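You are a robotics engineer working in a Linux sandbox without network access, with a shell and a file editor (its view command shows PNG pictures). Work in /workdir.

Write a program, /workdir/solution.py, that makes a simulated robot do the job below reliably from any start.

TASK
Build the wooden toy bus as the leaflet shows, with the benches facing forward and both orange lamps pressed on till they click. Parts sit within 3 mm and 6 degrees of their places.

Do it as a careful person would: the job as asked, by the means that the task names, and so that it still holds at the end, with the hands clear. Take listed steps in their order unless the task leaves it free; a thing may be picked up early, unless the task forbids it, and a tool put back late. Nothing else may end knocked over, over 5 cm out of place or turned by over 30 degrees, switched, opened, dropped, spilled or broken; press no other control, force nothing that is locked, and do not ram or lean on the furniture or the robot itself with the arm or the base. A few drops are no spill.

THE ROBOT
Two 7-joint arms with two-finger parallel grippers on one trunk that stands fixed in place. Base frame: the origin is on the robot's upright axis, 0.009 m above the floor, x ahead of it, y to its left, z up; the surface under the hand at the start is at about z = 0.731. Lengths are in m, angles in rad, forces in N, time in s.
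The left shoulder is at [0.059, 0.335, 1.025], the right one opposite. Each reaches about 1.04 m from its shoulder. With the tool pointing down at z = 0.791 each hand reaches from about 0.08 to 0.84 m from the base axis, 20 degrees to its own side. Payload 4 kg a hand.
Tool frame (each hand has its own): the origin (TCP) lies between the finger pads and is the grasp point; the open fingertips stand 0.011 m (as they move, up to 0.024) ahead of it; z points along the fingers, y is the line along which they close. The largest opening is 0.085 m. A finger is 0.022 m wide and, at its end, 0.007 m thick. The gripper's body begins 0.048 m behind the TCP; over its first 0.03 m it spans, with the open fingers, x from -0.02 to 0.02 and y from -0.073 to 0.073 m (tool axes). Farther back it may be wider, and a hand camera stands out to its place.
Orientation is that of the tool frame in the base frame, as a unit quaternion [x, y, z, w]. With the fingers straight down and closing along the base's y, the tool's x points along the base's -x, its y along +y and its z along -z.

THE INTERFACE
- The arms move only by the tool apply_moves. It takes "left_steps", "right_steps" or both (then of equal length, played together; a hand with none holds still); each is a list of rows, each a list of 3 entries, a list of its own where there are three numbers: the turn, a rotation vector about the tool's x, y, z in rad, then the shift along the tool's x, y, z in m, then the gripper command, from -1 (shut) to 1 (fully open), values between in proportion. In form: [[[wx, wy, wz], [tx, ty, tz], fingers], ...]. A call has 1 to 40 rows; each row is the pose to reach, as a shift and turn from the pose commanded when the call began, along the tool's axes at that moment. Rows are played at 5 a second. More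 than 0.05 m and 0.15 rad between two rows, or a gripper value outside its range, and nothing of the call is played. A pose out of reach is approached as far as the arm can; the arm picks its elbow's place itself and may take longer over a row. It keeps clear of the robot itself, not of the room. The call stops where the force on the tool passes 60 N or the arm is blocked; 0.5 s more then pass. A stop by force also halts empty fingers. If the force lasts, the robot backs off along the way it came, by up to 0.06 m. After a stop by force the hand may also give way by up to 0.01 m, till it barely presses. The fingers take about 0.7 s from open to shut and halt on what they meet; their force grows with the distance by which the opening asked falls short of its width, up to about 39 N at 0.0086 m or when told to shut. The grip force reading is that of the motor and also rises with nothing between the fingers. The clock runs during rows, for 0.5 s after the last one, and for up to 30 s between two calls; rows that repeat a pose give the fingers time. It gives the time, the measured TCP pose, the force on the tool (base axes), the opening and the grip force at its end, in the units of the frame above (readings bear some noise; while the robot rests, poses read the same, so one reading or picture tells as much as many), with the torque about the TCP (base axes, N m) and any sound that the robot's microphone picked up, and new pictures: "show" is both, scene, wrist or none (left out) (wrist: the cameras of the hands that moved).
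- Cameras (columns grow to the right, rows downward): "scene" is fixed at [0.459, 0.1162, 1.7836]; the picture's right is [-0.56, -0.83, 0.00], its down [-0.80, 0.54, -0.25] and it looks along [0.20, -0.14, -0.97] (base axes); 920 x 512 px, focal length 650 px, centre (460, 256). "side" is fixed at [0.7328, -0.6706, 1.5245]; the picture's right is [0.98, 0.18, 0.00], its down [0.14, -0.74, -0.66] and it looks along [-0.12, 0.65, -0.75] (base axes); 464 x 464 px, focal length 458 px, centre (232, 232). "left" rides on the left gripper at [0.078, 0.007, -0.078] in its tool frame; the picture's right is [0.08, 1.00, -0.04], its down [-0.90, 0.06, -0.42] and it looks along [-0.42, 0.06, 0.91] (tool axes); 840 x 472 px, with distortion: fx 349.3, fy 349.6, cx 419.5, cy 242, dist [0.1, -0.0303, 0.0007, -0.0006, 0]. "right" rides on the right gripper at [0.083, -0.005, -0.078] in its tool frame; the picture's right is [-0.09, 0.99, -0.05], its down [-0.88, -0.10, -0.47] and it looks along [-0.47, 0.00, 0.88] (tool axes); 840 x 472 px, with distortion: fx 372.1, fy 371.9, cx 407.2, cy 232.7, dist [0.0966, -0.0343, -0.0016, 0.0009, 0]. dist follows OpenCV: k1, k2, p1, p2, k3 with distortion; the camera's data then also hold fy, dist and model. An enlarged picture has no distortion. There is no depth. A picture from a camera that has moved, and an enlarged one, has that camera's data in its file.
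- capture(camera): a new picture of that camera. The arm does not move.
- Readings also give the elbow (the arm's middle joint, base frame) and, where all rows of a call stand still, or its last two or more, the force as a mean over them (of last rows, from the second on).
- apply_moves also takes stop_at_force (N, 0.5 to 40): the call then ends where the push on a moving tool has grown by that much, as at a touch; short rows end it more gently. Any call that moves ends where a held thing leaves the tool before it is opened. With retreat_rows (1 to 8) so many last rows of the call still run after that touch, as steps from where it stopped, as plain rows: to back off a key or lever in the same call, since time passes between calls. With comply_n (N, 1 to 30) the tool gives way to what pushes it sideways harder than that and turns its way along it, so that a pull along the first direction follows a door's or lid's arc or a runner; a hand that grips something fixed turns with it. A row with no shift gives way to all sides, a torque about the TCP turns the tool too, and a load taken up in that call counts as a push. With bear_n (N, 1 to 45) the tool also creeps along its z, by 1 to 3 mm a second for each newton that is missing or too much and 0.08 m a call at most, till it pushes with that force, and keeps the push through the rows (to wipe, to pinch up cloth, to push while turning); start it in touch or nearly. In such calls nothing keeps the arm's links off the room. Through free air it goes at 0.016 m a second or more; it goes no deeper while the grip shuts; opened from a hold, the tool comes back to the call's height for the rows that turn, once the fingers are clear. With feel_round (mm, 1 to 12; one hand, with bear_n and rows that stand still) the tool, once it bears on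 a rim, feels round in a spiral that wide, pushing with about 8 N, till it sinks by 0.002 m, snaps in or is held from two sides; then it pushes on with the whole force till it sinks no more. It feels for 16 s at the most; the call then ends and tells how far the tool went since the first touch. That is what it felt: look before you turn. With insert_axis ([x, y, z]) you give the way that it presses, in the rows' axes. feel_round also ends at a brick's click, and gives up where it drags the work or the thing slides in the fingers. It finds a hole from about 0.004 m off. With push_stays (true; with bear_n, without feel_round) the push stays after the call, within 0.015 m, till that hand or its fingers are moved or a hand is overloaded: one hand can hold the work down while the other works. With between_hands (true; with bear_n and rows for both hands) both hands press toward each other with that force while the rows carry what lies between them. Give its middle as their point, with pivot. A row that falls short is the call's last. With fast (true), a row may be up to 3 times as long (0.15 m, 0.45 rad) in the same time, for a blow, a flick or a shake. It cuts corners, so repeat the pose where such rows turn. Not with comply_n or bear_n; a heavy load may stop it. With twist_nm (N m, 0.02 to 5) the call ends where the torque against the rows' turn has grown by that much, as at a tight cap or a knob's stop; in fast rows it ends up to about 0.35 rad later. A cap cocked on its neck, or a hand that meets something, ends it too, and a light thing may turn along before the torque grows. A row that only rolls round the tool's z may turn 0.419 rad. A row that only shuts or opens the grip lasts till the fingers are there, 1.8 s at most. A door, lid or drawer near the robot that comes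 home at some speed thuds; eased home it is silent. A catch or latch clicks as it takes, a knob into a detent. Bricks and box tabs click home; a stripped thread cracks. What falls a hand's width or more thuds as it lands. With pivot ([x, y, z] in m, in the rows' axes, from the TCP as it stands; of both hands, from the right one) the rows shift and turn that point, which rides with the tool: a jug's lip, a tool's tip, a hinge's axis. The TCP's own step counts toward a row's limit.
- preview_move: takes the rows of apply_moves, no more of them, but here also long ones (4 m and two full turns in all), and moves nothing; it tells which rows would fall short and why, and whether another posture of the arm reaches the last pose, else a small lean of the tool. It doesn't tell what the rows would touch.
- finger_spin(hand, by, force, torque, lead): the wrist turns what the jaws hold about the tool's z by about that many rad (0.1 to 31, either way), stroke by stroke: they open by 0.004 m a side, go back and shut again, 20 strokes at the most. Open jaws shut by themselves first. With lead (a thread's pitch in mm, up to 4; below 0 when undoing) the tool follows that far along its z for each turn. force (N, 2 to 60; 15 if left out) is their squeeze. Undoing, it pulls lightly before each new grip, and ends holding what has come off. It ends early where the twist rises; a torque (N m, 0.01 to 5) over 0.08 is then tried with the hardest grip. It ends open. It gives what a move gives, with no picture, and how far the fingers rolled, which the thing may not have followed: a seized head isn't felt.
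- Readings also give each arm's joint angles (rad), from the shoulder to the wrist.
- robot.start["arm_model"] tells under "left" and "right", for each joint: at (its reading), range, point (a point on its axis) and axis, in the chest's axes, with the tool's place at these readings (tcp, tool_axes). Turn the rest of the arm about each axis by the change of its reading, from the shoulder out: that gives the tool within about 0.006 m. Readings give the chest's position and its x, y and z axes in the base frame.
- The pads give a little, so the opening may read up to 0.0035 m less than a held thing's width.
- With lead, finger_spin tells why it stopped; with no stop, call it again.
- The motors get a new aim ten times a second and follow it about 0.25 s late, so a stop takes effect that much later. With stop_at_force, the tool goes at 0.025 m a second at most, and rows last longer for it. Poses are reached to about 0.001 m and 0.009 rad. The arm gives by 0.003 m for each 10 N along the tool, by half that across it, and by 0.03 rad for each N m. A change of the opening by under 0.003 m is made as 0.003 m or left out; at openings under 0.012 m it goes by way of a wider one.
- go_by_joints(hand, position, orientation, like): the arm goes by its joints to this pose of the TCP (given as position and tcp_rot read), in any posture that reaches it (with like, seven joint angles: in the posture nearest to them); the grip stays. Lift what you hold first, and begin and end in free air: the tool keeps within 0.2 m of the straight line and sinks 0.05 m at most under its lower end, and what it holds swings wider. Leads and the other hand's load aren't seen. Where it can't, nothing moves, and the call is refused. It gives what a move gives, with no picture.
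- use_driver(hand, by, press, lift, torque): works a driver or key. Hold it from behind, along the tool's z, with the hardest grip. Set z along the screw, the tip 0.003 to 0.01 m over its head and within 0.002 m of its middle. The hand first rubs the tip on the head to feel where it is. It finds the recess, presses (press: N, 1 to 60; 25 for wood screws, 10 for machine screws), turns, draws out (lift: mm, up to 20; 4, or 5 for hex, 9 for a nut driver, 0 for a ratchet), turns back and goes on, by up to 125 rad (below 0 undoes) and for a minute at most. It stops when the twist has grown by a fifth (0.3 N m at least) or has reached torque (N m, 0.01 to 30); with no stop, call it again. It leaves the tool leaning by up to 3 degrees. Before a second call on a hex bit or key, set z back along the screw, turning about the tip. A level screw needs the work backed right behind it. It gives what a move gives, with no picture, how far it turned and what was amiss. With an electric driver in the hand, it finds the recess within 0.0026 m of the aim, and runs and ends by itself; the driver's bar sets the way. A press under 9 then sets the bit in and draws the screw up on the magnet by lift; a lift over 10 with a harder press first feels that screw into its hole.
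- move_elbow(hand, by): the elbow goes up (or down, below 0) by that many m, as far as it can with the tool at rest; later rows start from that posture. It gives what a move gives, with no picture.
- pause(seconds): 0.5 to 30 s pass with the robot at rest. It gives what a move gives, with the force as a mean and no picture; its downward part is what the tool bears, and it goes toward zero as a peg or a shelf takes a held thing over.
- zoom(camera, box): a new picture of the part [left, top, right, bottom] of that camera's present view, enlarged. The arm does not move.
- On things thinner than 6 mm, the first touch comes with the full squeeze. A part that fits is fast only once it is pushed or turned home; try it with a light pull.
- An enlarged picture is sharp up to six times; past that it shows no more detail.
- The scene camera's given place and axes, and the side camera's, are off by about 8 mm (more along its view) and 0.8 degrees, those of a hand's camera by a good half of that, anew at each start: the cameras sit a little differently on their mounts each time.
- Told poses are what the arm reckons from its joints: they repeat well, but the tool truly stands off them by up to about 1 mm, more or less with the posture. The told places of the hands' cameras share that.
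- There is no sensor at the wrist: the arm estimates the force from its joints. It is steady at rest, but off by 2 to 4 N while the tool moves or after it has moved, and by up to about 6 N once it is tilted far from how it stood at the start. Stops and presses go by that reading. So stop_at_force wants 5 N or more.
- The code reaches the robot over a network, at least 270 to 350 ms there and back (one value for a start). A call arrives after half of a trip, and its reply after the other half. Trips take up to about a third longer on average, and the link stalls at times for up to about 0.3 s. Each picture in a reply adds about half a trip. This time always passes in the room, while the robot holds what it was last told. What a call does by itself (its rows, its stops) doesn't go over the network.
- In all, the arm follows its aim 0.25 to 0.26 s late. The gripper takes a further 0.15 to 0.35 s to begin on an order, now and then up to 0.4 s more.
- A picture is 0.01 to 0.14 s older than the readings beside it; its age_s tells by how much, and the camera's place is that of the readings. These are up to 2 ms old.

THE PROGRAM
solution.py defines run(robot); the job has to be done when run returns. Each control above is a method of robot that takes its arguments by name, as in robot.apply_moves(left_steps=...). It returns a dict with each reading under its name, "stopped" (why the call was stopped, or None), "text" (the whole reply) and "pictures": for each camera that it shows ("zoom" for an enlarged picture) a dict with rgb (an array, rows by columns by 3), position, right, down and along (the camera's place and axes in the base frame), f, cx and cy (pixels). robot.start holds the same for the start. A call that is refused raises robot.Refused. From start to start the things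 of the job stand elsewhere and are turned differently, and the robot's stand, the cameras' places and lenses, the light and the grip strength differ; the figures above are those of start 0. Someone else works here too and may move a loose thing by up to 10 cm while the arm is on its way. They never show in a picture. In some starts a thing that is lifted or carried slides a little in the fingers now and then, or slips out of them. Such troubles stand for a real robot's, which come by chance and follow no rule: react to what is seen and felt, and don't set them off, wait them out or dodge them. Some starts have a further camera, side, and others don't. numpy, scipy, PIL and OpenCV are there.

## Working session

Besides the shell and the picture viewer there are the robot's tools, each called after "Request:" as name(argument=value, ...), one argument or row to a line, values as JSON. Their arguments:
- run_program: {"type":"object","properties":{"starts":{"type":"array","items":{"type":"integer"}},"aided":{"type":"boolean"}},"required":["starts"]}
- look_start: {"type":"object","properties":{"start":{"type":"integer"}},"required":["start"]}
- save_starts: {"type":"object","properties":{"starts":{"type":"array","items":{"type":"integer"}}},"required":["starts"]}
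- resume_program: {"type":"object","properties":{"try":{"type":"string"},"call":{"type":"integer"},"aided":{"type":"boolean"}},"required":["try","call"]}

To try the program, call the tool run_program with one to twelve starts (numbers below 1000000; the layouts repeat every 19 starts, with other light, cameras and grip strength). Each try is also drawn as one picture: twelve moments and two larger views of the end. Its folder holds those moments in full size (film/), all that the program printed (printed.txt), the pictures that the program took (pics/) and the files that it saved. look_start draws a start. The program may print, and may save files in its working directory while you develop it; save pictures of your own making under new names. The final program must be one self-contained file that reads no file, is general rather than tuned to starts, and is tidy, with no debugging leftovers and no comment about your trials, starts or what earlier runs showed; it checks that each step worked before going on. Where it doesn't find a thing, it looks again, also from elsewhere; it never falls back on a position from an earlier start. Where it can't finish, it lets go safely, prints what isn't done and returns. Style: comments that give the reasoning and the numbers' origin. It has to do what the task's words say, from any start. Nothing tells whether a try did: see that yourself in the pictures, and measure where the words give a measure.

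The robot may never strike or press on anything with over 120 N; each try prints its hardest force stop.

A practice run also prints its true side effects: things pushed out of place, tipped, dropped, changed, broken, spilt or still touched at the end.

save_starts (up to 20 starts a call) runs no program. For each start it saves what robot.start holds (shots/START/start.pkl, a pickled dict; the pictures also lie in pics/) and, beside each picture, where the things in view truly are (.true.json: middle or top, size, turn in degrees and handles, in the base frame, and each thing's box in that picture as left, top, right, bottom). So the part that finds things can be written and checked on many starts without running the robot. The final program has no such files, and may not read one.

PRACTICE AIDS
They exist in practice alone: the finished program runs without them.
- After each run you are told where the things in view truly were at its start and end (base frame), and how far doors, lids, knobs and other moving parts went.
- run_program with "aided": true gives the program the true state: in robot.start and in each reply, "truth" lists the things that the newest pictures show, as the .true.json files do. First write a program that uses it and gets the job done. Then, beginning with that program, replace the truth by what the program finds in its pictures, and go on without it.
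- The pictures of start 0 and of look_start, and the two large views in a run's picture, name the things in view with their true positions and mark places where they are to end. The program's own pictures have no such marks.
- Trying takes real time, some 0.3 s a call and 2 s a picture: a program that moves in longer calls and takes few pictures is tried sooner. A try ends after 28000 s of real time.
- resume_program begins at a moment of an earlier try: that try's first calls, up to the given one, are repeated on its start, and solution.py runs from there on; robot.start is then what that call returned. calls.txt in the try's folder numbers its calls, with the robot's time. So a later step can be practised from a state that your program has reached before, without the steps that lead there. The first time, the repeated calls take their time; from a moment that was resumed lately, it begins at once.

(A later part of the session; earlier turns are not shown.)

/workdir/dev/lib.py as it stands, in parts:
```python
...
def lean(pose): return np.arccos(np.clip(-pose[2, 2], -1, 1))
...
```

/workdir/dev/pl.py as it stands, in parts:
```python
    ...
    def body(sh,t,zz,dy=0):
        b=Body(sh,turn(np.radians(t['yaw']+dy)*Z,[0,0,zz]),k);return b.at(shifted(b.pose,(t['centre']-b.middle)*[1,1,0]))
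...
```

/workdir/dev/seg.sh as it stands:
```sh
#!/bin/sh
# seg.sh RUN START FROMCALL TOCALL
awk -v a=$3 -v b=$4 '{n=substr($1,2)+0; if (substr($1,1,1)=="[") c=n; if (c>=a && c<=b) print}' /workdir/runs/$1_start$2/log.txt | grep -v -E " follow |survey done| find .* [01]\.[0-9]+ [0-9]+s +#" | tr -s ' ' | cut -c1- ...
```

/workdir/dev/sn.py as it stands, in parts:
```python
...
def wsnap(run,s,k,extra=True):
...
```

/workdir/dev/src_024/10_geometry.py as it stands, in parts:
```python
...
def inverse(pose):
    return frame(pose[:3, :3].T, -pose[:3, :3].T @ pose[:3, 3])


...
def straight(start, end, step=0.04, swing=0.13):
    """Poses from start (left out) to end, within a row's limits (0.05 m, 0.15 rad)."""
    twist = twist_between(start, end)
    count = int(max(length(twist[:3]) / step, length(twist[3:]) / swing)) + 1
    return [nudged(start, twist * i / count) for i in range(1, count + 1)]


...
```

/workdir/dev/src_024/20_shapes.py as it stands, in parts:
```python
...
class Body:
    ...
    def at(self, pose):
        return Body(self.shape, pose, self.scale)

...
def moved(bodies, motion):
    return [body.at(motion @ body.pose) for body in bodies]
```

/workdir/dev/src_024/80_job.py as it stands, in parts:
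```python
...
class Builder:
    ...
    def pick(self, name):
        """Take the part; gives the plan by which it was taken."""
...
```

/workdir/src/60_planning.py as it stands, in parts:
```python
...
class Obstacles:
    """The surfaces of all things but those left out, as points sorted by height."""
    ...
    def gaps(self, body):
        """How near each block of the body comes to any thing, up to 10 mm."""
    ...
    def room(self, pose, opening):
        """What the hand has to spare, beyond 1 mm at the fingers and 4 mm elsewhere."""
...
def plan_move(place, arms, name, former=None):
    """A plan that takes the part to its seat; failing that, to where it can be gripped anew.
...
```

Request:
run_program(
  starts=[408,430,440,441,442,443,444,446,447,450,452,455],
  aided=false,
)

```text
start 408: the program ran to its end; ended at 940 s after 433 calls; force stops 0; side effects: none; picture: runs/024_start408/film.png
truly, at the start (base frame, m): toy bus chassis middle [0.521, 0.214, 0.783], turned -78.0 degrees; green toy bench middle [0.347, 0.548, 0.768], turned -141.0 degrees; red toy bench middle [0.644, 0.477, 0.768], turned 59.0 degrees; blue toy bench middle [0.382, 0.343, 0.768], turned -166.0 degrees; yellow toy bench middle [0.393, 0.447, 0.768], turned -85.0 degrees; blue toy bonnet middle [0.581, 0.024, 0.764], turned 154.0 degrees; green back panel middle [0.482, 0.641, 0.803], turned -164.0 degrees; white windscreen frame middle [0.493, 0.602, 0.803], turned -164.0 degrees; orange toy ladder middle [0.504, 0.564, 0.806], turned -164.0 degrees; silver toy grille middle [0.514, 0.526, 0.778], turned -164.0 degrees; red roof sign middle [0.525, 0.488, 0.774], turned -164.0 degrees; yellow toy roof middle [0.683, 0.263, 0.758],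 turned -69.0 degrees; red toy drum middle [0.419, 0.137, 0.763], turned -178.0 degrees; brown toy trunk middle [0.689, -0.029, 0.763], turned 163.0 degrees; toy coffee bale middle [0.573, -0.148, 0.765], turned 81.0 degrees; silver toy churn middle [0.522, -0.026, 0.768], turned -145.0 degrees
truly, at the end (base frame, m): toy bus chassis middle [0.52, 0.219, 0.783], turned -78.0 degrees; green toy bench middle [0.499, 0.313, 0.81], turned -77.0 degrees; red toy bench middle [0.507, 0.276, 0.81], turned -78.0 degrees; blue toy bench middle [0.515, 0.239, 0.81], turned -78.0 degrees; yellow toy bench middle [0.523, 0.202, 0.81], turned -77.0 degrees; blue toy bonnet middle [0.538, 0.136, 0.805], turned 102.0 degrees; green back panel middle [0.493, 0.341, 0.826], turned -168.0 degrees; white windscreen frame middle [0.53, 0.173, 0.826], turned -168.0 degrees; orange toy ladder middle [0.49, 0.359, 0.835], turned 12.0 degrees; silver toy grille middle [0.546, 0.099, 0.801], turned -168.0 degrees; red roof sign middle [0.534, 0.157, 0.88], turned -167.0 degrees; yellow toy roof middle [0.512, 0.257, 0.875], turned -78.0 degrees; red toy drum middle [0.5, 0.315, 0.888], turned 179.0 degrees; brown toy trunk middle [0.507, 0.279, 0.888], turned 102.0 degrees; toy coffee bale middle [0.516, 0.241, 0.89], turned 103.0 degrees; silver toy churn middle [0.525, 0.203, 0.893], turned -144.0 degrees
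Looking again: the left arm was stopped (stopped in row 6 (left hand): the held thing left the tool; the comma
Looking again: things have shifted since the move was planned.
[429 931] MOUNTED sign wall 1171 cpu 132

start 430: the program ran to its end; ended at 998 s after 464 calls; force stops 0; side effects: none; picture: runs/024_start430/film.png
truly, at the start (base frame, m): toy bus chassis middle [0.579, -0.167, 0.774], turned -104.0 degrees; green toy bench middle [0.751, 0.295, 0.759], turned 166.0 degrees; red toy bench middle [0.805, -0.011, 0.759], turned -175.0 degrees; blue toy bench middle [0.541, -0.52, 0.759], turned 30.0 degrees; yellow toy bench middle [0.478, -0.15, 0.759], turned -52.0 degrees; blue toy bonnet middle [0.676, 0.32, 0.755], turned 27.0 degrees; green back panel middle [0.66, 0.22, 0.795], turned 168.0 degrees; white windscreen frame middle [0.652, 0.18, 0.795], turned 168.0 degrees; orange toy ladder middle [0.644, 0.14, 0.798], turned 168.0 degrees; silver toy grille middle [0.635, 0.1, 0.77], turned 168.0 degrees; red roof sign middle [0.627, 0.06, 0.765], turned 168.0 degrees; yellow toy roof middle [0.736, -0.19, 0.749], turned -96.0 degrees; red toy drum middle [0.417, -0.277, 0.754], turned -122.0 degrees; brown toy trunk middle [0.699, -0.36, 0.754], turned -79.0 degrees; toy coffee bale middle [0.637, -0.412, 0.756], turned 147.0 degrees; silver toy churn middle [0.477, -0.443, 0.759], turned 176.0 degrees
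truly, at the end (base frame, m): toy bus chassis middle [0.579, -0.17, 0.774], turned -104.0 degrees; green toy bench middle [0.602, -0.074, 0.802], turned -104.0 degrees; red toy bench middle [0.593, -0.112, 0.802], turned -104.0 degrees; blue toy bench middle [0.584, -0.149, 0.802], turned -104.0 degrees; yellow toy bench middle [0.575, -0.187, 0.802], turned -104.0 degrees; blue toy bonnet middle [0.557, -0.254, 0.797], turned -104.0 degrees; green back panel middle [0.609, -0.046, 0.818], turned 166.0 degrees; white windscreen frame middle [0.567, -0.217, 0.818], turned 166.0 degrees; orange toy ladder middle [0.614, -0.029, 0.828], turned 166.0 degrees; silver toy grille middle [0.549, -0.292, 0.793], turned 166.0 degrees; red roof sign middle [0.563, -0.234, 0.874], turned 166.0 degrees; yellow toy roof middle [0.588, -0.132, 0.869], turned -104.0 degrees; red toy drum middle [0.603, -0.073, 0.881], turned -132.0 degrees; brown toy trunk middle [0.594, -0.11, 0.881], turned -104.0 degrees; toy coffee bale middle [0.585, -0.148, 0.884], turned 76.0 degrees; silver toy churn middle [0.575, -0.187, 0.887], turned -172.0 degrees
Looking again: the right arm was stopped (stopped in row 5 (right hand): the held thing left the tool; the com
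Looking again: the trunk is not where it was.
[461 991] MOUNTED sign wall 1186 cpu 123

start 440: the program ran to its end; ended at 891 s after 413 calls; force stops 0; side effects: none; picture: runs/024_start440/film.png
truly, at the start (base frame, m): toy bus chassis middle [0.549, -0.153, 0.77], turned -97.0 degrees; green toy bench middle [0.496, 0.146, 0.756], turned -35.0 degrees; red toy bench middle [0.491, 0.245, 0.756], turned -121.0 degrees; blue toy bench middle [0.448, -0.04, 0.756], turned 132.0 degrees; yellow toy bench middle [0.656, 0.289, 0.756], turned 148.0 degrees; blue toy bonnet middle [0.782, -0.389, 0.751], turned -44.0 degrees; green back panel middle [0.656, 0.184, 0.79], turned 147.0 degrees; white windscreen frame middle [0.635, 0.151, 0.79], turned 147.0 degrees; orange toy ladder middle [0.613, 0.119, 0.792], turned 147.0 degrees; silver toy grille middle [0.592, 0.087, 0.766], turned 147.0 degrees; red roof sign middle [0.571, 0.054, 0.761], turned 147.0 degrees; yellow toy roof middle [0.713, -0.153, 0.746], turned -82.0 degrees; red toy drum middle [0.421, -0.194, 0.75], turned -143.0 degrees; brown toy trunk middle [0.44, -0.373, 0.75], turned 60.0 degrees; toy coffee bale middle [0.428, -0.118, 0.753], turned -19.0 degrees; silver toy churn middle [0.626, -0.582, 0.755], turned 29.0 degrees
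truly, at the end (base frame, m): toy bus chassis middle [0.548, -0.156, 0.77], turned -97.0 degrees; green toy bench middle [0.56, -0.062, 0.796], turned -97.0 degrees; red toy bench middle [0.556, -0.099, 0.796], turned -97.0 degrees; blue toy bench middle [0.551, -0.136, 0.796], turned -98.0 degrees; yellow toy bench middle [0.546, -0.172, 0.796], turned -98.0 degrees; blue toy bonnet middle [0.538, -0.238, 0.792], turned -97.0 degrees; green back panel middle [0.564, -0.035, 0.812], turned 173.0 degrees; white windscreen frame middle [0.543, -0.202, 0.812], turned 173.0 degrees; orange toy ladder middle [0.566, -0.017, 0.821], turned 173.0 degrees; silver toy grille middle [0.533, -0.275, 0.788], turned 173.0 degrees; red roof sign middle [0.541, -0.218, 0.865], turned 173.0 degrees; yellow toy roof middle [0.553, -0.118, 0.86], turned -97.0 degrees; red toy drum middle [0.561, -0.06, 0.872], turned -143.0 degrees; brown toy trunk middle [0.556, -0.097, 0.872], turned 83.0 degrees; toy coffee bale middle [0.551, -0.134, 0.875], turned -97.0 degrees; silver toy churn middle [0.547, -0.173, 0.877], turned 20.0 degrees
[410 882] MOUNTED sign wall 1055 cpu 98

start 441: the program ran to its end; ended at 1945 s after 687 calls; force stops 0; side effects: none; picture: runs/024_start441/film.png
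truly, at the start (base frame, m): toy bus chassis middle [0.618, -0.077, 0.783], turned -84.0 degrees; green toy bench middle [0.516, 0.186, 0.768], turned -150.0 degrees; red toy bench middle [0.728, 0.403, 0.768], turned -173.0 degrees; blue toy bench middle [0.575, -0.387, 0.768], turned 60.0 degrees; yellow toy bench middle [0.493, 0.315, 0.768], turned -44.0 degrees; blue toy bonnet middle [0.775, 0.102, 0.763], turned -172.0 degrees; green back panel middle [0.665, 0.285, 0.805], turned 171.0 degrees; white windscreen frame middle [0.658, 0.244, 0.805], turned 171.0 degrees; orange toy ladder middle [0.651, 0.203, 0.808], turned 171.0 degrees; silver toy grille middle [0.645, 0.161, 0.779], turned 171.0 degrees; red roof sign middle [0.638, 0.12, 0.774], turned 171.0 degrees; yellow toy roof middle [0.81, -0.127, 0.757], turned -88.0 degrees; red toy drum middle [0.71, -0.244, 0.762], turned 151.0 degrees; brown toy trunk middle [0.514, -0.075, 0.762], turned 92.0 degrees; toy coffee bale middle [0.542, -0.282, 0.765], turned 63.0 degrees; silver toy churn middle [0.8, -0.345, 0.768], turned -14.0 degrees
truly, at the end (base frame, m): toy bus chassis middle [0.617, -0.072, 0.783], turned -84.0 degrees; green toy bench middle [0.607, 0.029, 0.812], turned -84.0 degrees; red toy bench middle [0.611, -0.011, 0.812], turned -84.0 degrees; blue toy bench middle [0.615, -0.05, 0.812], turned -84.0 degrees; yellow toy bench middle [0.62, -0.091, 0.812], turned -84.0 degrees; blue toy bonnet middle [0.627, -0.162, 0.807], turned 96.0 degrees; green back panel middle [0.603, 0.061, 0.829], turned -174.0 degrees; white windscreen frame middle [0.623, -0.122, 0.829], turned -174.0 degrees; orange toy ladder middle [0.651, 0.203, 0.808], turned 171.0 degrees; silver toy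 grille middle [0.631, -0.201, 0.803], turned -174.0 degrees; red roof sign middle [0.638, 0.12, 0.774], turned 171.0 degrees; yellow toy roof middle [0.613, -0.025, 0.887], turned -84.0 degrees; red toy drum middle [0.632, 0.022, 0.896], turned 16.0 degrees; brown toy trunk middle [0.558, -0.458, 0.756], turned -102.0 degrees; toy coffee bale middle [0.542, -0.282, 0.765], turned 63.0 degrees; silver toy churn middle [0.8, -0.345, 0.768], turned -14.0 degrees
Looking again: the green bench is not where it was.
Looking again: the fingers met something at the trunk.
Looking again: the bus is not where it was.
Looking again: the bus is not where it was.
Looking again: the bus is not where it was.
Looking again: the bus is not where it was.
Looking again: the bus is not where it was.
Looking again: the bus is not where it was.
Looking again: the bus is not where it was.
Looking again: the bus is not where it was.
Looking again: the bus is not where it was.
Looking again: the bus is not where it was.
[334 755] MOUNTED drum wall 922 cpu 93

start 442: the program ran to its end; ended at 920 s after 430 calls; force stops 0; side effects: none; picture: runs/024_start442/film.png
truly, at the start (base frame, m): toy bus chassis middle [0.551, -0.078, 0.776], turned -103.0 degrees; green toy bench middle [0.531, 0.167, 0.762], turned -75.0 degrees; red toy bench middle [0.478, 0.07, 0.762], turned -36.0 degrees; blue toy bench middle [0.646, -0.364, 0.762], turned 93.0 degrees; yellow toy bench middle [0.782, 0.118, 0.762], turned -136.0 degrees; blue toy bonnet middle [0.608, 0.332, 0.757], turned -85.0 degrees; green back panel middle [0.668, 0.255, 0.796], turned 173.0 degrees; white windscreen frame middle [0.664, 0.216, 0.796], turned 173.0 degrees; orange toy ladder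 middle [0.659, 0.176, 0.799], turned 173.0 degrees; silver toy grille middle [0.654, 0.137, 0.772], turned 173.0 degrees; red roof sign middle [0.65, 0.097, 0.767], turned 173.0 degrees; yellow toy roof middle [0.7, -0.134, 0.751], turned 89.0 degrees; red toy drum middle [0.523, -0.373, 0.756], turned 176.0 degrees; brown toy trunk middle [0.439, -0.035, 0.756], turned 62.0 degrees; toy coffee bale middle [0.423, -0.166, 0.758], turned 28.0 degrees; silver toy churn middle [0.412, -0.262, 0.761], turned -33.0 degrees
truly, at the end (base frame, m): toy bus chassis middle [0.551, -0.075, 0.776], turned -103.0 degrees; green toy bench middle [0.574, 0.018, 0.803], turned -103.0 degrees; red toy bench middle [0.565, -0.019, 0.803], turned -104.0 degrees; blue toy bench middle [0.556, -0.055, 0.803], turned -103.0 degrees; yellow toy bench middle [0.548, -0.092, 0.803], turned -103.0 degrees; blue toy bonnet middle [0.532, -0.158, 0.799], turned -103.0 degrees; green back panel middle [0.58, 0.046, 0.819], turned 167.0 degrees; white windscreen frame middle [0.541, -0.122, 0.819], turned 167.0 degrees; orange toy ladder middle [0.585, 0.063, 0.828], turned 167.0 degrees; silver toy grille middle [0.523, -0.195, 0.794], turned 167.0 degrees; red roof sign middle [0.537, -0.138, 0.873], turned -13.0 degrees; yellow toy roof middle [0.561, -0.038, 0.869], turned -103.0 degrees; red toy drum middle [0.575, 0.02, 0.881], turned 177.0 degrees; brown toy trunk middle [0.566, -0.017, 0.881], turned 77.0 degrees; toy coffee bale middle [0.558, -0.054, 0.883], turned 77.0 degrees; silver toy churn middle [0.548, -0.092, 0.886], turned -32.0 degrees
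[425 911] MOUNTED sign wall 1177 cpu 117

start 443: the program ran to its end; ended at 912 s after 411 calls; force stops 0; side effects: none; picture: runs/024_start443/film.png
truly, at the start (base frame, m): toy bus chassis middle [0.561, -0.171, 0.777], turned -105.0 degrees; green toy bench middle [0.883, 0.038, 0.763], turned -68.0 degrees; red toy bench middle [0.569, 0.313, 0.763], turned -20.0 degrees; blue toy bench middle [0.522, 0.114, 0.763], turned -40.0 degrees; yellow toy bench middle [0.522, 0.014, 0.763], turned 170.0 degrees; blue toy bonnet middle [0.56, -0.392, 0.758], turned 156.0 degrees; green back panel middle [0.695, 0.205, 0.797], turned 173.0 degrees; white windscreen frame middle [0.69, 0.166, 0.797], turned 173.0 degrees; orange toy ladder middle [0.685, 0.127, 0.8], turned 173.0 degrees; silver toy grille middle [0.68, 0.088, 0.773], turned 173.0 degrees; red roof sign middle [0.676, 0.049, 0.769], turned 173.0 degrees; yellow toy roof middle [0.702, -0.276, 0.753], turned -127.0 degrees; red toy drum middle [0.47, -0.175, 0.758], turned -6.0 degrees; brown toy trunk middle [0.374, -0.393, 0.758], turned -2.0 degrees; toy coffee bale middle [0.416, -0.289, 0.76], turned -118.0 degrees; silver toy churn middle [0.462, -0.379, 0.763], turned -40.0 degrees
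truly, at the end (base frame, m): toy bus chassis middle [0.561, -0.174, 0.777], turned -105.0 degrees; green toy bench middle [0.585, -0.082, 0.804], turned -105.0 degrees; red toy bench middle [0.576, -0.118, 0.804], turned -104.0 degrees; blue toy bench middle [0.566, -0.154, 0.804], turned -104.0 degrees; yellow toy bench middle [0.557, -0.19, 0.804], turned -105.0 degrees; blue toy bonnet middle [0.54, -0.255, 0.8], turned 75.0 degrees; green back panel middle [0.592, -0.055, 0.82], turned 165.0 degrees; white windscreen frame middle [0.549, -0.219, 0.82], turned 165.0 degrees; orange toy ladder middle [0.598, -0.037, 0.829], turned 166.0 degrees; silver toy grille middle [0.53, -0.291, 0.795], turned 165.0 degrees; red roof sign middle [0.546, -0.235, 0.873], turned 165.0 degrees; yellow toy roof middle [0.571, -0.137, 0.869], turned -105.0 degrees; red toy drum middle [0.587, -0.08, 0.881], turned -4.0 degrees; brown toy trunk middle [0.577, -0.116, 0.881], turned 75.0 degrees; toy coffee bale middle [0.568, -0.152, 0.883], turned -105.0 degrees; silver toy churn middle [0.558, -0.189, 0.886], turned -35.0 degrees
[408 905] MOUNTED sign wall 1134 cpu 114

start 444: the program ran to its end; ended at 920 s after 408 calls; force stops 0; side effects: none; picture: runs/024_start444/film.png
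truly, at the start (base frame, m): toy bus chassis middle [0.596, -0.074, 0.787], turned -87.0 degrees; green toy bench middle [0.537, 0.148, 0.772], turned -33.0 degrees; red toy bench middle [0.473, 0.28, 0.772], turned -4.0 degrees; blue toy bench middle [0.523, -0.273, 0.772], turned 99.0 degrees; yellow toy bench middle [0.778, 0.184, 0.772], turned 96.0 degrees; blue toy bonnet middle [0.595, 0.381, 0.767], turned 40.0 degrees; green back panel middle [0.668, 0.312, 0.809], turned 170.0 degrees; white windscreen frame middle [0.66, 0.271, 0.809], turned 170.0 degrees; orange toy ladder middle [0.653, 0.23, 0.812], turned 170.0 degrees; silver toy grille middle [0.645, 0.188, 0.783], turned 170.0 degrees; red roof sign middle [0.638, 0.147, 0.778], turned 170.0 degrees; yellow toy roof middle [0.759, -0.166, 0.761], turned -90.0 degrees; red toy drum middle [0.655, -0.252, 0.766], turned 114.0 degrees; brown toy trunk middle [0.669, -0.425, 0.766], turned 23.0 degrees; toy coffee bale middle [0.676, -0.524, 0.769], turned 146.0 degrees; silver toy churn middle [0.516, -0.082, 0.772], turned 33.0 degrees
truly, at the end (base frame, m): toy bus chassis middle [0.596, -0.078, 0.787], turned -87.0 degrees; green toy bench middle [0.59, 0.023, 0.816], turned -86.0 degrees; red toy bench middle [0.592, -0.016, 0.816], turned -87.0 degrees; blue toy bench middle [0.595, -0.056, 0.816], turned -86.0 degrees; yellow toy bench middle [0.597, -0.096, 0.816], turned -87.0 degrees; blue toy bonnet middle [0.601, -0.168, 0.811], turned 93.0 degrees; green back panel middle [0.589, 0.053, 0.833], turned -177.0 degrees; white windscreen frame middle [0.599, -0.128, 0.833], turned -177.0 degrees; orange toy ladder middle [0.587, 0.072, 0.843], turned -177.0 degrees; silver toy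 grille middle [0.603, -0.208, 0.807], turned -177.0 degrees; red roof sign middle [0.6, -0.147, 0.89], turned -176.0 degrees; yellow toy roof middle [0.593, -0.038, 0.885], turned -87.0 degrees; red toy drum middle [0.59, 0.025, 0.898], turned 117.0 degrees; brown toy trunk middle [0.592, -0.015, 0.898], turned 93.0 degrees; toy coffee bale middle [0.594, -0.055, 0.901], turned 94.0 degrees; silver toy churn middle [0.597, -0.096, 0.904], turned 117.0 degrees
[404 909] MOUNTED sign wall 1115 cpu 125

start 446: the program ran to its end; ended at 920 s after 410 calls; force stops 0; side effects: none; picture: runs/024_start446/film.png
truly, at the start (base frame, m): toy bus chassis middle [0.52, 0.214, 0.783], turned -77.0 degrees; green toy bench middle [0.347, 0.548, 0.768], turned -141.0 degrees; red toy bench middle [0.643, 0.477, 0.768], turned 59.0 degrees; blue toy bench middle [0.382, 0.343, 0.768], turned -166.0 degrees; yellow toy bench middle [0.393, 0.447, 0.768], turned -85.0 degrees; blue toy bonnet middle [0.581, 0.025, 0.764], turned 154.0 degrees; green back panel middle [0.482, 0.641, 0.803], turned -164.0 degrees; white windscreen frame middle [0.493, 0.603, 0.803], turned -164.0 degrees; orange toy ladder middle [0.503, 0.564, 0.806], turned -164.0 degrees; silver toy grille middle [0.514, 0.526, 0.778], turned -164.0 degrees; red roof sign middle [0.525, 0.488, 0.774], turned -164.0 degrees; yellow toy roof middle [0.683, 0.263, 0.758], turned -69.0 degrees; red toy drum middle [0.419, 0.137, 0.763], turned -178.0 degrees; brown toy trunk middle [0.689, -0.029, 0.763], turned 163.0 degrees; toy coffee bale middle [0.573, -0.148, 0.765], turned 81.0 degrees; silver toy churn middle [0.522, -0.025, 0.768], turned -145.0 degrees
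truly, at the end (base frame, m): toy bus chassis middle [0.519, 0.22, 0.783], turned -78.0 degrees; green toy bench middle [0.498, 0.314, 0.81], turned -78.0 degrees; red toy bench middle [0.506, 0.277, 0.81], turned -78.0 degrees; blue toy bench middle [0.514, 0.24, 0.81], turned -78.0 degrees; yellow toy bench middle [0.523, 0.204, 0.81], turned -78.0 degrees; blue toy bonnet middle [0.537, 0.137, 0.805], turned -77.0 degrees; green back panel middle [0.492, 0.342, 0.826], turned -168.0 degrees; white windscreen frame middle [0.53, 0.174, 0.826], turned -167.0 degrees; orange toy ladder middle [0.489, 0.359, 0.835], turned 13.0 degrees; silver toy grille middle [0.545, 0.1, 0.801], turned -168.0 degrees; red roof sign middle [0.534, 0.157, 0.88], turned -167.0 degrees; yellow toy roof middle [0.512, 0.258, 0.875], turned -77.0 degrees; red toy drum middle [0.499, 0.316, 0.888], turned -166.0 degrees; brown toy trunk middle [0.507, 0.279, 0.888], turned 103.0 degrees; toy coffee bale middle [0.515, 0.243, 0.89], turned 103.0 degrees; silver toy churn middle [0.523, 0.204, 0.893], turned -157.0 degrees
[406 911] MOUNTED sign wall 1171 cpu 125

start 447: the program ran to its end; ended at 1051 s after 475 calls; force stops 0; side effects: none; picture: runs/024_start447/film.png
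truly, at the start (base frame, m): toy bus chassis middle [0.557, 0.037, 0.77], turned -85.0 degrees; green toy bench middle [0.448, 0.048, 0.756], turned 135.0 degrees; red toy bench middle [0.41, 0.248, 0.756], turned -2.0 degrees; blue toy bench middle [0.497, 0.288, 0.756], turned -154.0 degrees; yellow toy bench middle [0.454, 0.553, 0.756], turned -91.0 degrees; blue toy bonnet middle [0.582, -0.317, 0.751], turned -102.0 degrees; green back panel middle [0.638, 0.444, 0.79], turned 170.0 degrees; white windscreen frame middle [0.631, 0.406, 0.79], turned 170.0 degrees; orange toy ladder middle [0.624, 0.367, 0.793], turned 170.0 degrees; silver toy grille middle [0.617, 0.328, 0.766], turned 170.0 degrees; red roof sign middle [0.611, 0.289, 0.762], turned 170.0 degrees; yellow toy roof middle [0.73, 0.09, 0.746], turned -98.0 degrees; red toy drum middle [0.435, -0.042, 0.75], turned -157.0 degrees; brown toy trunk middle [0.49, -0.286, 0.75], turned -44.0 degrees; toy coffee bale middle [0.593, -0.248, 0.753], turned 120.0 degrees; silver toy churn middle [0.687, -0.196, 0.755], turned 176.0 degrees
truly, at the end (base frame, m): toy bus chassis middle [0.557, 0.042, 0.77], turned -85.0 degrees; green toy bench middle [0.548, 0.138, 0.797], turned -85.0 degrees; red toy bench middle [0.551, 0.1, 0.797], turned -85.0 degrees; blue toy bench middle [0.555, 0.063, 0.797], turned -85.0 degrees; yellow toy bench middle [0.558, 0.025, 0.797], turned -85.0 degrees; blue toy bonnet middle [0.564, -0.042, 0.793], turned -85.0 degrees; green back panel middle [0.546, 0.166, 0.813], turned -175.0 degrees; white windscreen frame middle [0.561, -0.005, 0.813], turned -175.0 degrees; orange toy ladder middle [0.544, 0.184, 0.822], turned -175.0 degrees; silver toy grille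 middle [0.567, -0.08, 0.788], turned -175.0 degrees; red roof sign middle [0.562, -0.022, 0.867], turned -175.0 degrees; yellow toy roof middle [0.553, 0.081, 0.862], turned -85.0 degrees; red toy drum middle [0.547, 0.139, 0.875], turned -161.0 degrees; brown toy trunk middle [0.551, 0.102, 0.875], turned -84.0 degrees; toy coffee bale middle [0.554, 0.065, 0.877], turned 95.0 degrees; silver toy churn middle [0.558, 0.026, 0.88], turned 171.0 degrees
Looking again: the left arm was stopped (stopped in row 8 (left hand): the held thing left the tool; the comma
[472 1043] MOUNTED sign wall 1306 cpu 125

start 450: the program ran to its end; ended at 1065 s after 478 calls; force stops 0; side effects: none; picture: runs/024_start450/film.png
truly, at the start (base frame, m): toy bus chassis middle [0.589, 0.085, 0.77], turned -81.0 degrees; green toy bench middle [0.742, 0.353, 0.756], turned -30.0 degrees; red toy bench middle [0.408, 0.493, 0.756], turned 141.0 degrees; blue toy bench middle [0.651, 0.564, 0.756], turned -43.0 degrees; yellow toy bench middle [0.496, 0.109, 0.756], turned 12.0 degrees; blue toy bonnet middle [0.647, -0.099, 0.751], turned -84.0 degrees; green back panel middle [0.542, 0.522, 0.791], turned -179.0 degrees; white windscreen frame middle [0.542, 0.481, 0.791], turned 2.0 degrees; orange toy ladder middle [0.543, 0.44, 0.794], turned -179.0 degrees; silver toy grille middle [0.544, 0.4, 0.766], turned -179.0 degrees; red roof sign middle [0.545, 0.359, 0.761], turned -179.0 degrees; yellow toy roof middle [0.729, 0.135, 0.745], turned -75.0 degrees; red toy drum middle [0.795, -0.067, 0.75], turned -119.0 degrees; brown toy trunk middle [0.513, -0.093, 0.75], turned -85.0 degrees; toy coffee bale middle [0.723, -0.157, 0.752], turned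 -64.0 degrees; silver toy churn middle [0.648, -0.2, 0.755], turned -131.0 degrees
truly, at the end (base frame, m): toy bus chassis middle [0.588, 0.091, 0.77], turned -81.0 degrees; green toy bench middle [0.573, 0.189, 0.798], turned -81.0 degrees; red toy bench middle [0.579, 0.15, 0.798], turned -81.0 degrees; blue toy bench middle [0.585, 0.112, 0.798], turned -81.0 degrees; yellow toy bench middle [0.59, 0.073, 0.798], turned -81.0 degrees; blue toy bonnet middle [0.601, 0.004, 0.793], turned -81.0 degrees; green back panel middle [0.569, 0.218, 0.814], turned -171.0 degrees; white windscreen frame middle [0.595, 0.043, 0.814], turned 9.0 degrees; orange toy ladder middle [0.566, 0.236, 0.824], turned 9.0 degrees; silver toy grille middle [0.607, -0.034, 0.789], turned -171.0 degrees; red roof sign middle [0.599, 0.025, 0.87], turned -171.0 degrees; yellow toy roof middle [0.582, 0.13, 0.865], turned -81.0 degrees; red toy drum middle [0.573, 0.19, 0.878], turned -129.0 degrees; brown toy trunk middle [0.579, 0.152, 0.878], turned -81.0 degrees; toy coffee bale middle [0.585, 0.113, 0.881], turned -81.0 degrees; silver toy churn middle [0.592, 0.074, 0.883], turned -131.0 degrees
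Looking again: the red bench is not where it was.
Looking again: the left arm was stopped (stopped in row 5 (left hand): the held thing left the tool; the comma
[475 1056] MOUNTED sign wall 1266 cpu 130

start 452: the program ran to its end; ended at 987 s after 431 calls; force stops 0; side effects: none; picture: runs/024_start452/film.png
truly, at the start (base frame, m): toy bus chassis middle [0.569, -0.092, 0.785], turned -89.0 degrees; green toy bench middle [0.47, -0.376, 0.77], turned 35.0 degrees; red toy bench middle [0.457, 0.035, 0.77], turned -33.0 degrees; blue toy bench middle [0.587, 0.196, 0.77], turned 158.0 degrees; yellow toy bench middle [0.612, 0.368, 0.77], turned -107.0 degrees; blue toy bonnet middle [0.475, 0.288, 0.765], turned 31.0 degrees; green back panel middle [0.711, 0.262, 0.806], turned -174.0 degrees; white windscreen frame middle [0.715, 0.221, 0.806], turned -174.0 degrees; orange toy ladder middle [0.72, 0.18, 0.809], turned -174.0 degrees; silver toy grille middle [0.724, 0.139, 0.78], turned -174.0 degrees; red roof sign middle [0.729, 0.099, 0.776], turned -174.0 degrees; yellow toy roof middle [0.726, -0.144, 0.759], turned -70.0 degrees; red toy drum middle [0.585, -0.265, 0.764], turned 166.0 degrees; brown toy trunk middle [0.436, -0.162, 0.764], turned 167.0 degrees; toy coffee bale middle [0.781, -0.441, 0.767], turned -65.0 degrees; silver toy churn middle [0.694, -0.335, 0.769], turned -50.0 degrees
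truly, at the end (base frame, m): toy bus chassis middle [0.569, -0.097, 0.785], turned -89.0 degrees; green toy bench middle [0.567, 0.003, 0.813], turned -89.0 degrees; red toy bench middle [0.568, -0.036, 0.813], turned -89.0 degrees; blue toy bench middle [0.569, -0.075, 0.813], turned -89.0 degrees; yellow toy bench middle [0.57, -0.114, 0.813], turned -89.0 degrees; blue toy bonnet middle [0.571, -0.184, 0.808], turned -89.0 degrees; green back panel middle [0.567, 0.032, 0.829], turned -179.0 degrees; white windscreen frame middle [0.57, -0.146, 0.829], turned -179.0 degrees; orange toy ladder middle [0.567, 0.05, 0.839], turned -179.0 degrees; silver toy grille middle [0.571, -0.224, 0.804], turned -179.0 degrees; red roof sign middle [0.571, -0.164, 0.885], turned -179.0 degrees; yellow toy roof middle [0.569, -0.057, 0.88], turned -89.0 degrees; red toy drum middle [0.568, 0.005, 0.893], turned 169.0 degrees; brown toy trunk middle [0.569, -0.035, 0.893], turned 91.0 degrees; toy coffee bale middle [0.57, -0.073, 0.896], turned 91.0 degrees; silver toy churn middle [0.57, -0.115, 0.898], turned -52.0 degrees
Looking again: the yellow bench is not where it was.
[428 977] MOUNTED sign wall 1176 cpu 111

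start 455: the program ran to its end; ended at 999 s after 445 calls; force stops 0; side effects: none; picture: runs/024_start455/film.png
truly, at the start (base frame, m): toy bus chassis middle [0.59, -0.034, 0.779], turned -101.0 degrees; green toy bench middle [0.452, -0.069, 0.765], turned -16.0 degrees; red toy bench middle [0.767, 0.441, 0.765], turned 155.0 degrees; blue toy bench middle [0.581, -0.294, 0.765], turned -5.0 degrees; yellow toy bench middle [0.681, 0.48, 0.765], turned 149.0 degrees; blue toy bonnet middle [0.648, 0.309, 0.761], turned -17.0 degrees; green back panel middle [0.778, 0.266, 0.799], turned 163.0 degrees; white windscreen frame middle [0.766, 0.229, 0.799], turned 163.0 degrees; orange toy ladder middle [0.755, 0.192, 0.802], turned 163.0 degrees; silver toy grille middle [0.743, 0.155, 0.775], turned 163.0 degrees; red roof sign middle [0.732, 0.118, 0.771], turned 163.0 degrees; yellow toy roof middle [0.715, -0.113, 0.755], turned 83.0 degrees; red toy drum middle [0.812, -0.254, 0.76], turned 35.0 degrees; brown toy trunk middle [0.414, -0.32, 0.76], turned 140.0 degrees; toy coffee bale middle [0.453, -0.174, 0.762], turned -94.0 degrees; silver toy churn middle [0.493, -0.44, 0.765], turned 64.0 degrees
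truly, at the end (base frame, m): toy bus chassis middle [0.59, -0.034, 0.779], turned -101.0 degrees; green toy bench middle [0.608, 0.058, 0.806], turned -101.0 degrees; red toy bench middle [0.601, 0.022, 0.806], turned -101.0 degrees; blue toy bench middle [0.594, -0.014, 0.806], turned -101.0 degrees; yellow toy bench middle [0.587, -0.051, 0.806], turned -101.0 degrees; blue toy bonnet middle [0.574, -0.116, 0.802], turned -101.0 degrees; green back panel middle [0.614, 0.085, 0.821], turned 169.0 degrees; white windscreen frame middle [0.581, -0.08, 0.821], turned 169.0 degrees; orange toy ladder middle [0.618, 0.102, 0.831], turned 169.0 degrees; silver toy grille middle [0.567, -0.153, 0.797], turned -11.0 degrees; red roof sign middle [0.578, -0.097, 0.875], turned 168.0 degrees; yellow toy roof middle [0.598, 0.002, 0.87], turned -101.0 degrees; red toy drum middle [0.609, 0.059, 0.882], turned 22.0 degrees; brown toy trunk middle [0.602, 0.023, 0.882], turned 79.0 degrees; toy coffee bale middle [0.594, -0.013, 0.884], turned -101.0 degrees; silver toy churn middle [0.587, -0.051, 0.887], turned 70.0 degrees
Looking again: the ladder is not where it was.
[442 990] MOUNTED sign wall 1220 cpu 135
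```

```bash
cd /workdir; sh dev/seg.sh 024 441 285 420 | cut -c1-170 | head -70
```

```text
[286 661] seated True [ 0.6 0.2 0.8 -0.1 -5.6 0.9] 0.82/0.82 #101
[286 661] MOUNTED windscreen wall 819 cpu 83
[289 669] REVIEW green_bench:0.73:0.89 red_bench:0.73:0.87 blue_bench:0.73:0.88 yellow_bench:0.79:0.84 left_lamp:0.81:0.94 right_lamp:0.81:0.82 grille:0.65:0.91 bonnet:0.
[289 669] plan roof right 1.4 w8 o24 lean 15/15 3s
[293 684] confirm 0.85/0.85 #104
[293 684] plan roof right 0.9 w8 o24 lean 15/15 0s
[295 688] near [-0. -0. 0. 0.5 -0.7 -0.1] 0.94 #105
[296 692] guarded True [ 0.1 -0.1 0.4 -3.5 0.3 1.3] [-2.1, 1.0, 1.6]
[298 696] picked width 8.0 8.0
[301 700] grip [0.2 0.2 0.3 1.5 2.1 2.1] 0.95 #106
[306 707] grip [-0.7 -0.8 0.3 3.9 -8. -0.1] 0.93 #108
[307 709] guarded True [-0. -0.3 -0.2 -2.7 -3.6 -0.3] [0.1, 0.5, -0.8]
[308 710] guarded True [ 0.2 -0.3 -0.4 -2.7 -3.6 -0.3] [0.1, 0.6, -0.5]
[309 713] guarded True [-0.7 -0.3 0.3 -4.2 -2.2 -0.1] [-2.5, 0.4, -0.3]
[313 718] seated True [ 0.1 -0.4 0.2 -0.5 -1.9 -1.7] 0.80/0.80 #110
[313 718] MOUNTED roof wall 883 cpu 91
[313 718] plan drum right 0.4 w33 o49 lean 0/0 1s
[317 725] confirm 0.88/0.88 #111
[317 725] plan drum right 0.3 w33 o49 lean 0/0 0s
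[319 728] near [ 0.1 0. 0.1 0.3 -0.1 -5.5] 0.91 #112
[320 732] guarded True [-0.1 0. 0.3 1.3 1.4 -0.3] [0.2, -0.2, 0.8]
[322 737] picked width 31.6 33.0
[325 740] grip [ 0.1 0.1 -0. -0.7 5.4 0. ] 0.84 #113
[327 743] grip [-0.1 0.1 -0.1 -0.1 2.3 0. ] 0.82 #115
[328 745] guarded True [ 0.3 -0.1 -0.6 2. 0.8 0.8] [-2.5, -0.2, 1.5]
[329 747] guarded True [ 0.4 -0. -0.1 2.2 -2. 0.8] [-2.7, -0.2, 1.5]
[330 750] guarded True [-0.2 -0.2 0.2 2. 0.8 3.6] [-0.7, 0.2, 1.9]
[334 755] seated True [ 0.3 -1.4 0.5 -35.9 -4.7 3.6] 0.74/0.74 #118
[334 755] MOUNTED drum wall 922 cpu 93
[334 755] plan trunk right 0.5 w22 o38 lean 7/8 RELAY 7s
[338 768] confirm 0.94/0.94 #119
[338 768] plan trunk right 0.3 w22 o38 lean 8/8 RELAY 6s
[340 776] near [-0.1 0. 0. -0.1 -0.1 -0.6] 0.93 #120
[341 779] guarded True [ 0.4 0.4 0.5 -2.3 -0.6 0. ] [-1.2, -0.8, 0.8]
[343 784] picked width 21.9 22.0
[346 787] grip [ 0.1 -0.2 0.2 -0.1 -3.3 -1.4] 0.88 #121
[348 792] guarded True [ 0.2 -0. 0.2 -1.8 -2.5 -2.7] [-1.1, 0.5, 1.0]
[350 797] plan trunk left 2.1 w48 o64 lean 30/30 3s
[355 815] confirm 0.96/0.96 #122
[355 815] plan trunk left 1.7 w48 o64 lean 30/30 1s
[357 820] near [-0. 0. -0. -0.1 -0. -0.5] 0.94 #123
[358 824] > apply_moves {'stop_at_force': 10} stopped in row 15 (left hand): the force on the tool changed by as much as was asked; the commanded pose now lies on the row
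[358 824] guarded False [ 0.6 -0.6 73.2 -2.5 -9.6 -2. ] [-0.2, -0.4, 1.1]
Looking again: the fingers met something at the trunk.
[365 831] plan trunk left 2.5 w48 o64 lean 45/45 3s
[369 846] confirm 0.93/0.93 #126
[369 846] plan trunk left 2.2 w48 o64 lean 45/45 2s
[371 852] near [ 0.1 -0. 0. -0.1 -0. 2.1] 0.94 #127
[372 855] guarded True [ 0.4 0.7 -0.2 0.9 0.4 -0.9] [1.2, -1.4, 0.6]
[374 861] picked width 47.9 48.0
[377 865] grip [ 0.5 -0. 0.4 0.3 5.7 -0.5] 0.93 #128
[379 871] grip [ 0.1 0.6 -0. 0.4 -7. 1.8] 0.90 #130
Looking again: the bus is not where it was.
[387 914] plan trunk left 4.2 w48 o0 lean -/45 0s
[390 919] grip [-0.3 -0.4 -0.2 0.2 -4. -1.5] 0.93 #134
Looking again: the bus is not where it was.
[397 958] plan trunk left 4.2 w48 o0 lean -/45 0s
[400 963] grip [-0.1 -0.2 -0.1 0.3 0.3 -0.7] 0.94 #138
Looking again: the bus is not where it was.
[411 1036] > apply_moves {'stop_at_force': 8} stopped in row 16 (left hand): the force on the tool changed by as much as was asked; the commanded pose now lies on the row
[411 1036] guarded False [-0.3 0.3 13.3 0. 0. 2. ] [1.1, 0.8, 0.8]
[419 1058] find trunk 0.66 1s [543.9 336.8 762. ] #144
```

```bash
cd /workdir && grep "follow" runs/024_start441/log.txt | awk -F'[][ ]' '$2>330 && $2<402' | cut -c1-110; python3 dev/sn.py 024_start441 3 119wr 122wr 123wr 124 129 131
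```

```text
[334 755]  follow roof [ 0.1 -0.1  0.1 -0.7 -0.1  0.4] 0.94 #117
[365 831]  follow chassis [ 0.7 -9.9  0.7 -1.3  2.3 -3.6] 0.68 #124
[365 831]  follow rack [ 0.2  0.2 -0.1  0.3  1.6  0.3] 0.58 #125
[377 865]  follow roof [-0.4  0.5  1.3 -1.6 -0.3  8. ] 0.49 #129
[379 871]  follow roof [0. 0. 0. 0. 0. 0.] 0.22 #131
[386 906]  follow chassis [-1.5 12.8 -0.1  1.9  3.  -7. ] 0.54 #132
[386 906]  follow rack [0.5 2.9 0.  0.3 1.9 1.2] 0.63 #133
[390 919]  follow roof [0. 0. 0. 0. 0. 0.] 0.44 #135
[396 952]  follow chassis [-0.2  0.5 -0.6  5.4  2.5  0.7] 0.62 #136
[396 952]  follow rack [-0.   0.  -0.   0.2  1.5 -0.4] 0.63 #137
[400 963]  follow roof [0. 0. 0. 0. 0. 0.] 0.37 #139
```

View /tmp/o.png

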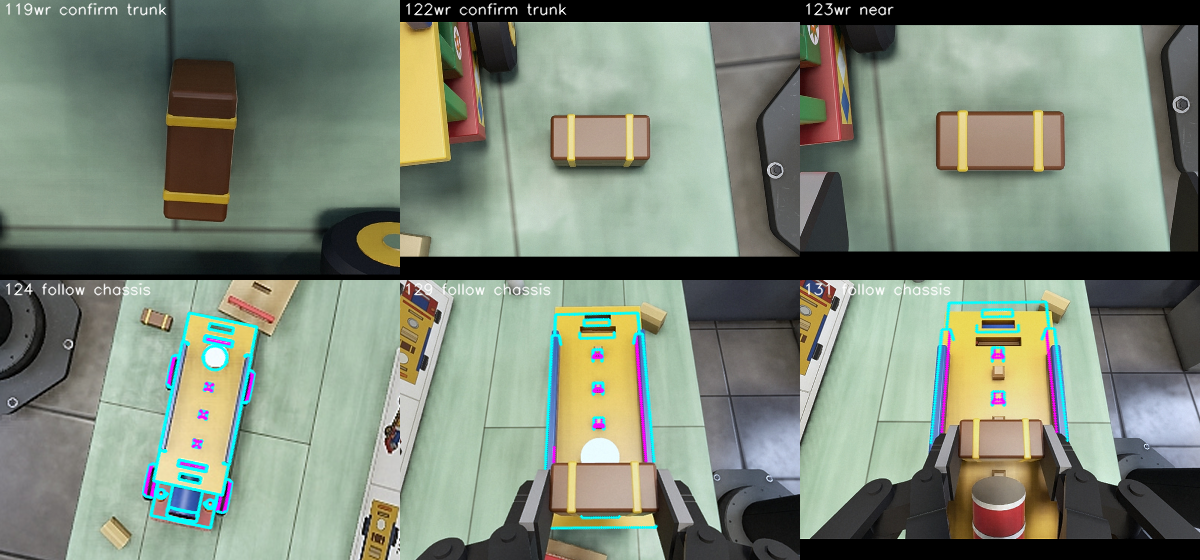

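```bash
cd /workdir && cat > dev/c441.py <<'E'
from sn import *
w,arms,S=wsnap(24,441,122);n='trunk';ob=Obstacles(w,n)
for i in range(2):
    P=plan_move(w,arms,n)
    for nm,r in(('pick',P.pick),('put',P.put)):
        p=r.path[::-1];load=[r.body.at(inverse(P.grip.pose))]
        D=[q for a,b in zip(p[:4],p[1:]) for q in straight(a,b,.01)]
        print(P.arm.side,P.final,nm,round(np.degrees(lean(p[0]))),'lift',round((p[1][2,3]-p[0][2,3])*1e3),'room',[round(ob.room(q,r.opening)*1e3) for q in D],'load',[round(ob.gaps(moved(load,q)[0]).min()*1e3) for q in D])
    P.arm.barred.append(P.pick.path[0])
E
timeout 300 python3 dev/c441.py; grep -n "^def straight" -A12 src/10_geometry.py
```

```text
left True pick 30 lift 100 room [4, 0, -5, -10, -14, -17, -14, -6, 2, 5, 5, 5, 6, 6, 6, 6, 6, 6, 6] load [10, 10, 10, 10, 10, 10, 10, 10, 10, 10, 10, 10, 10, 10, 10, 10, 10, 10, 10]
left True put 30 lift 18 room [6, 6, 6, 6, 6, 6, 6, 6, 6, 6, 6, 6] load [-1, 8, 8, 3, 10, 10, 10, 10, 10, 10, 10, 10]
left True pick 45 lift 20 room [6, 6, 6, 6, 6, 6, 6, 6, 6, 6, 6, 6, 6, 6, 6] load [10, 10, 10, 10, 10, 10, 10, 10, 10, 10, 10, 10, 10, 10, 10]
left True put 45 lift 18 room [6, 6, 6, 6, 6, 6, 6, 6, 6, 6, 6] load [-1, 8, 5, -2, 5, 10, 10, 10, 10, 10, 10]
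119:def straight(start, end, step=0.04, swing=0.13):
120-    """Poses from start (left out) to end, within a row's limits (0.05 m, 0.15 rad)."""
121-    twist = twist_between(start, end)
122-    count = int(max(length(twist[:3]) / step, length(twist[3:]) / swing)) + 1
123-    return [nudged(start, twist * i / count) for i in range(1, count + 1)]
124-
125-
126-def lattice(*steps):
127-    """All points that have one of the given values in each coordinate."""
128-    return np.array(list(itertools.product(*steps)))
129-
130-
131-def camera_pose(picture):
```

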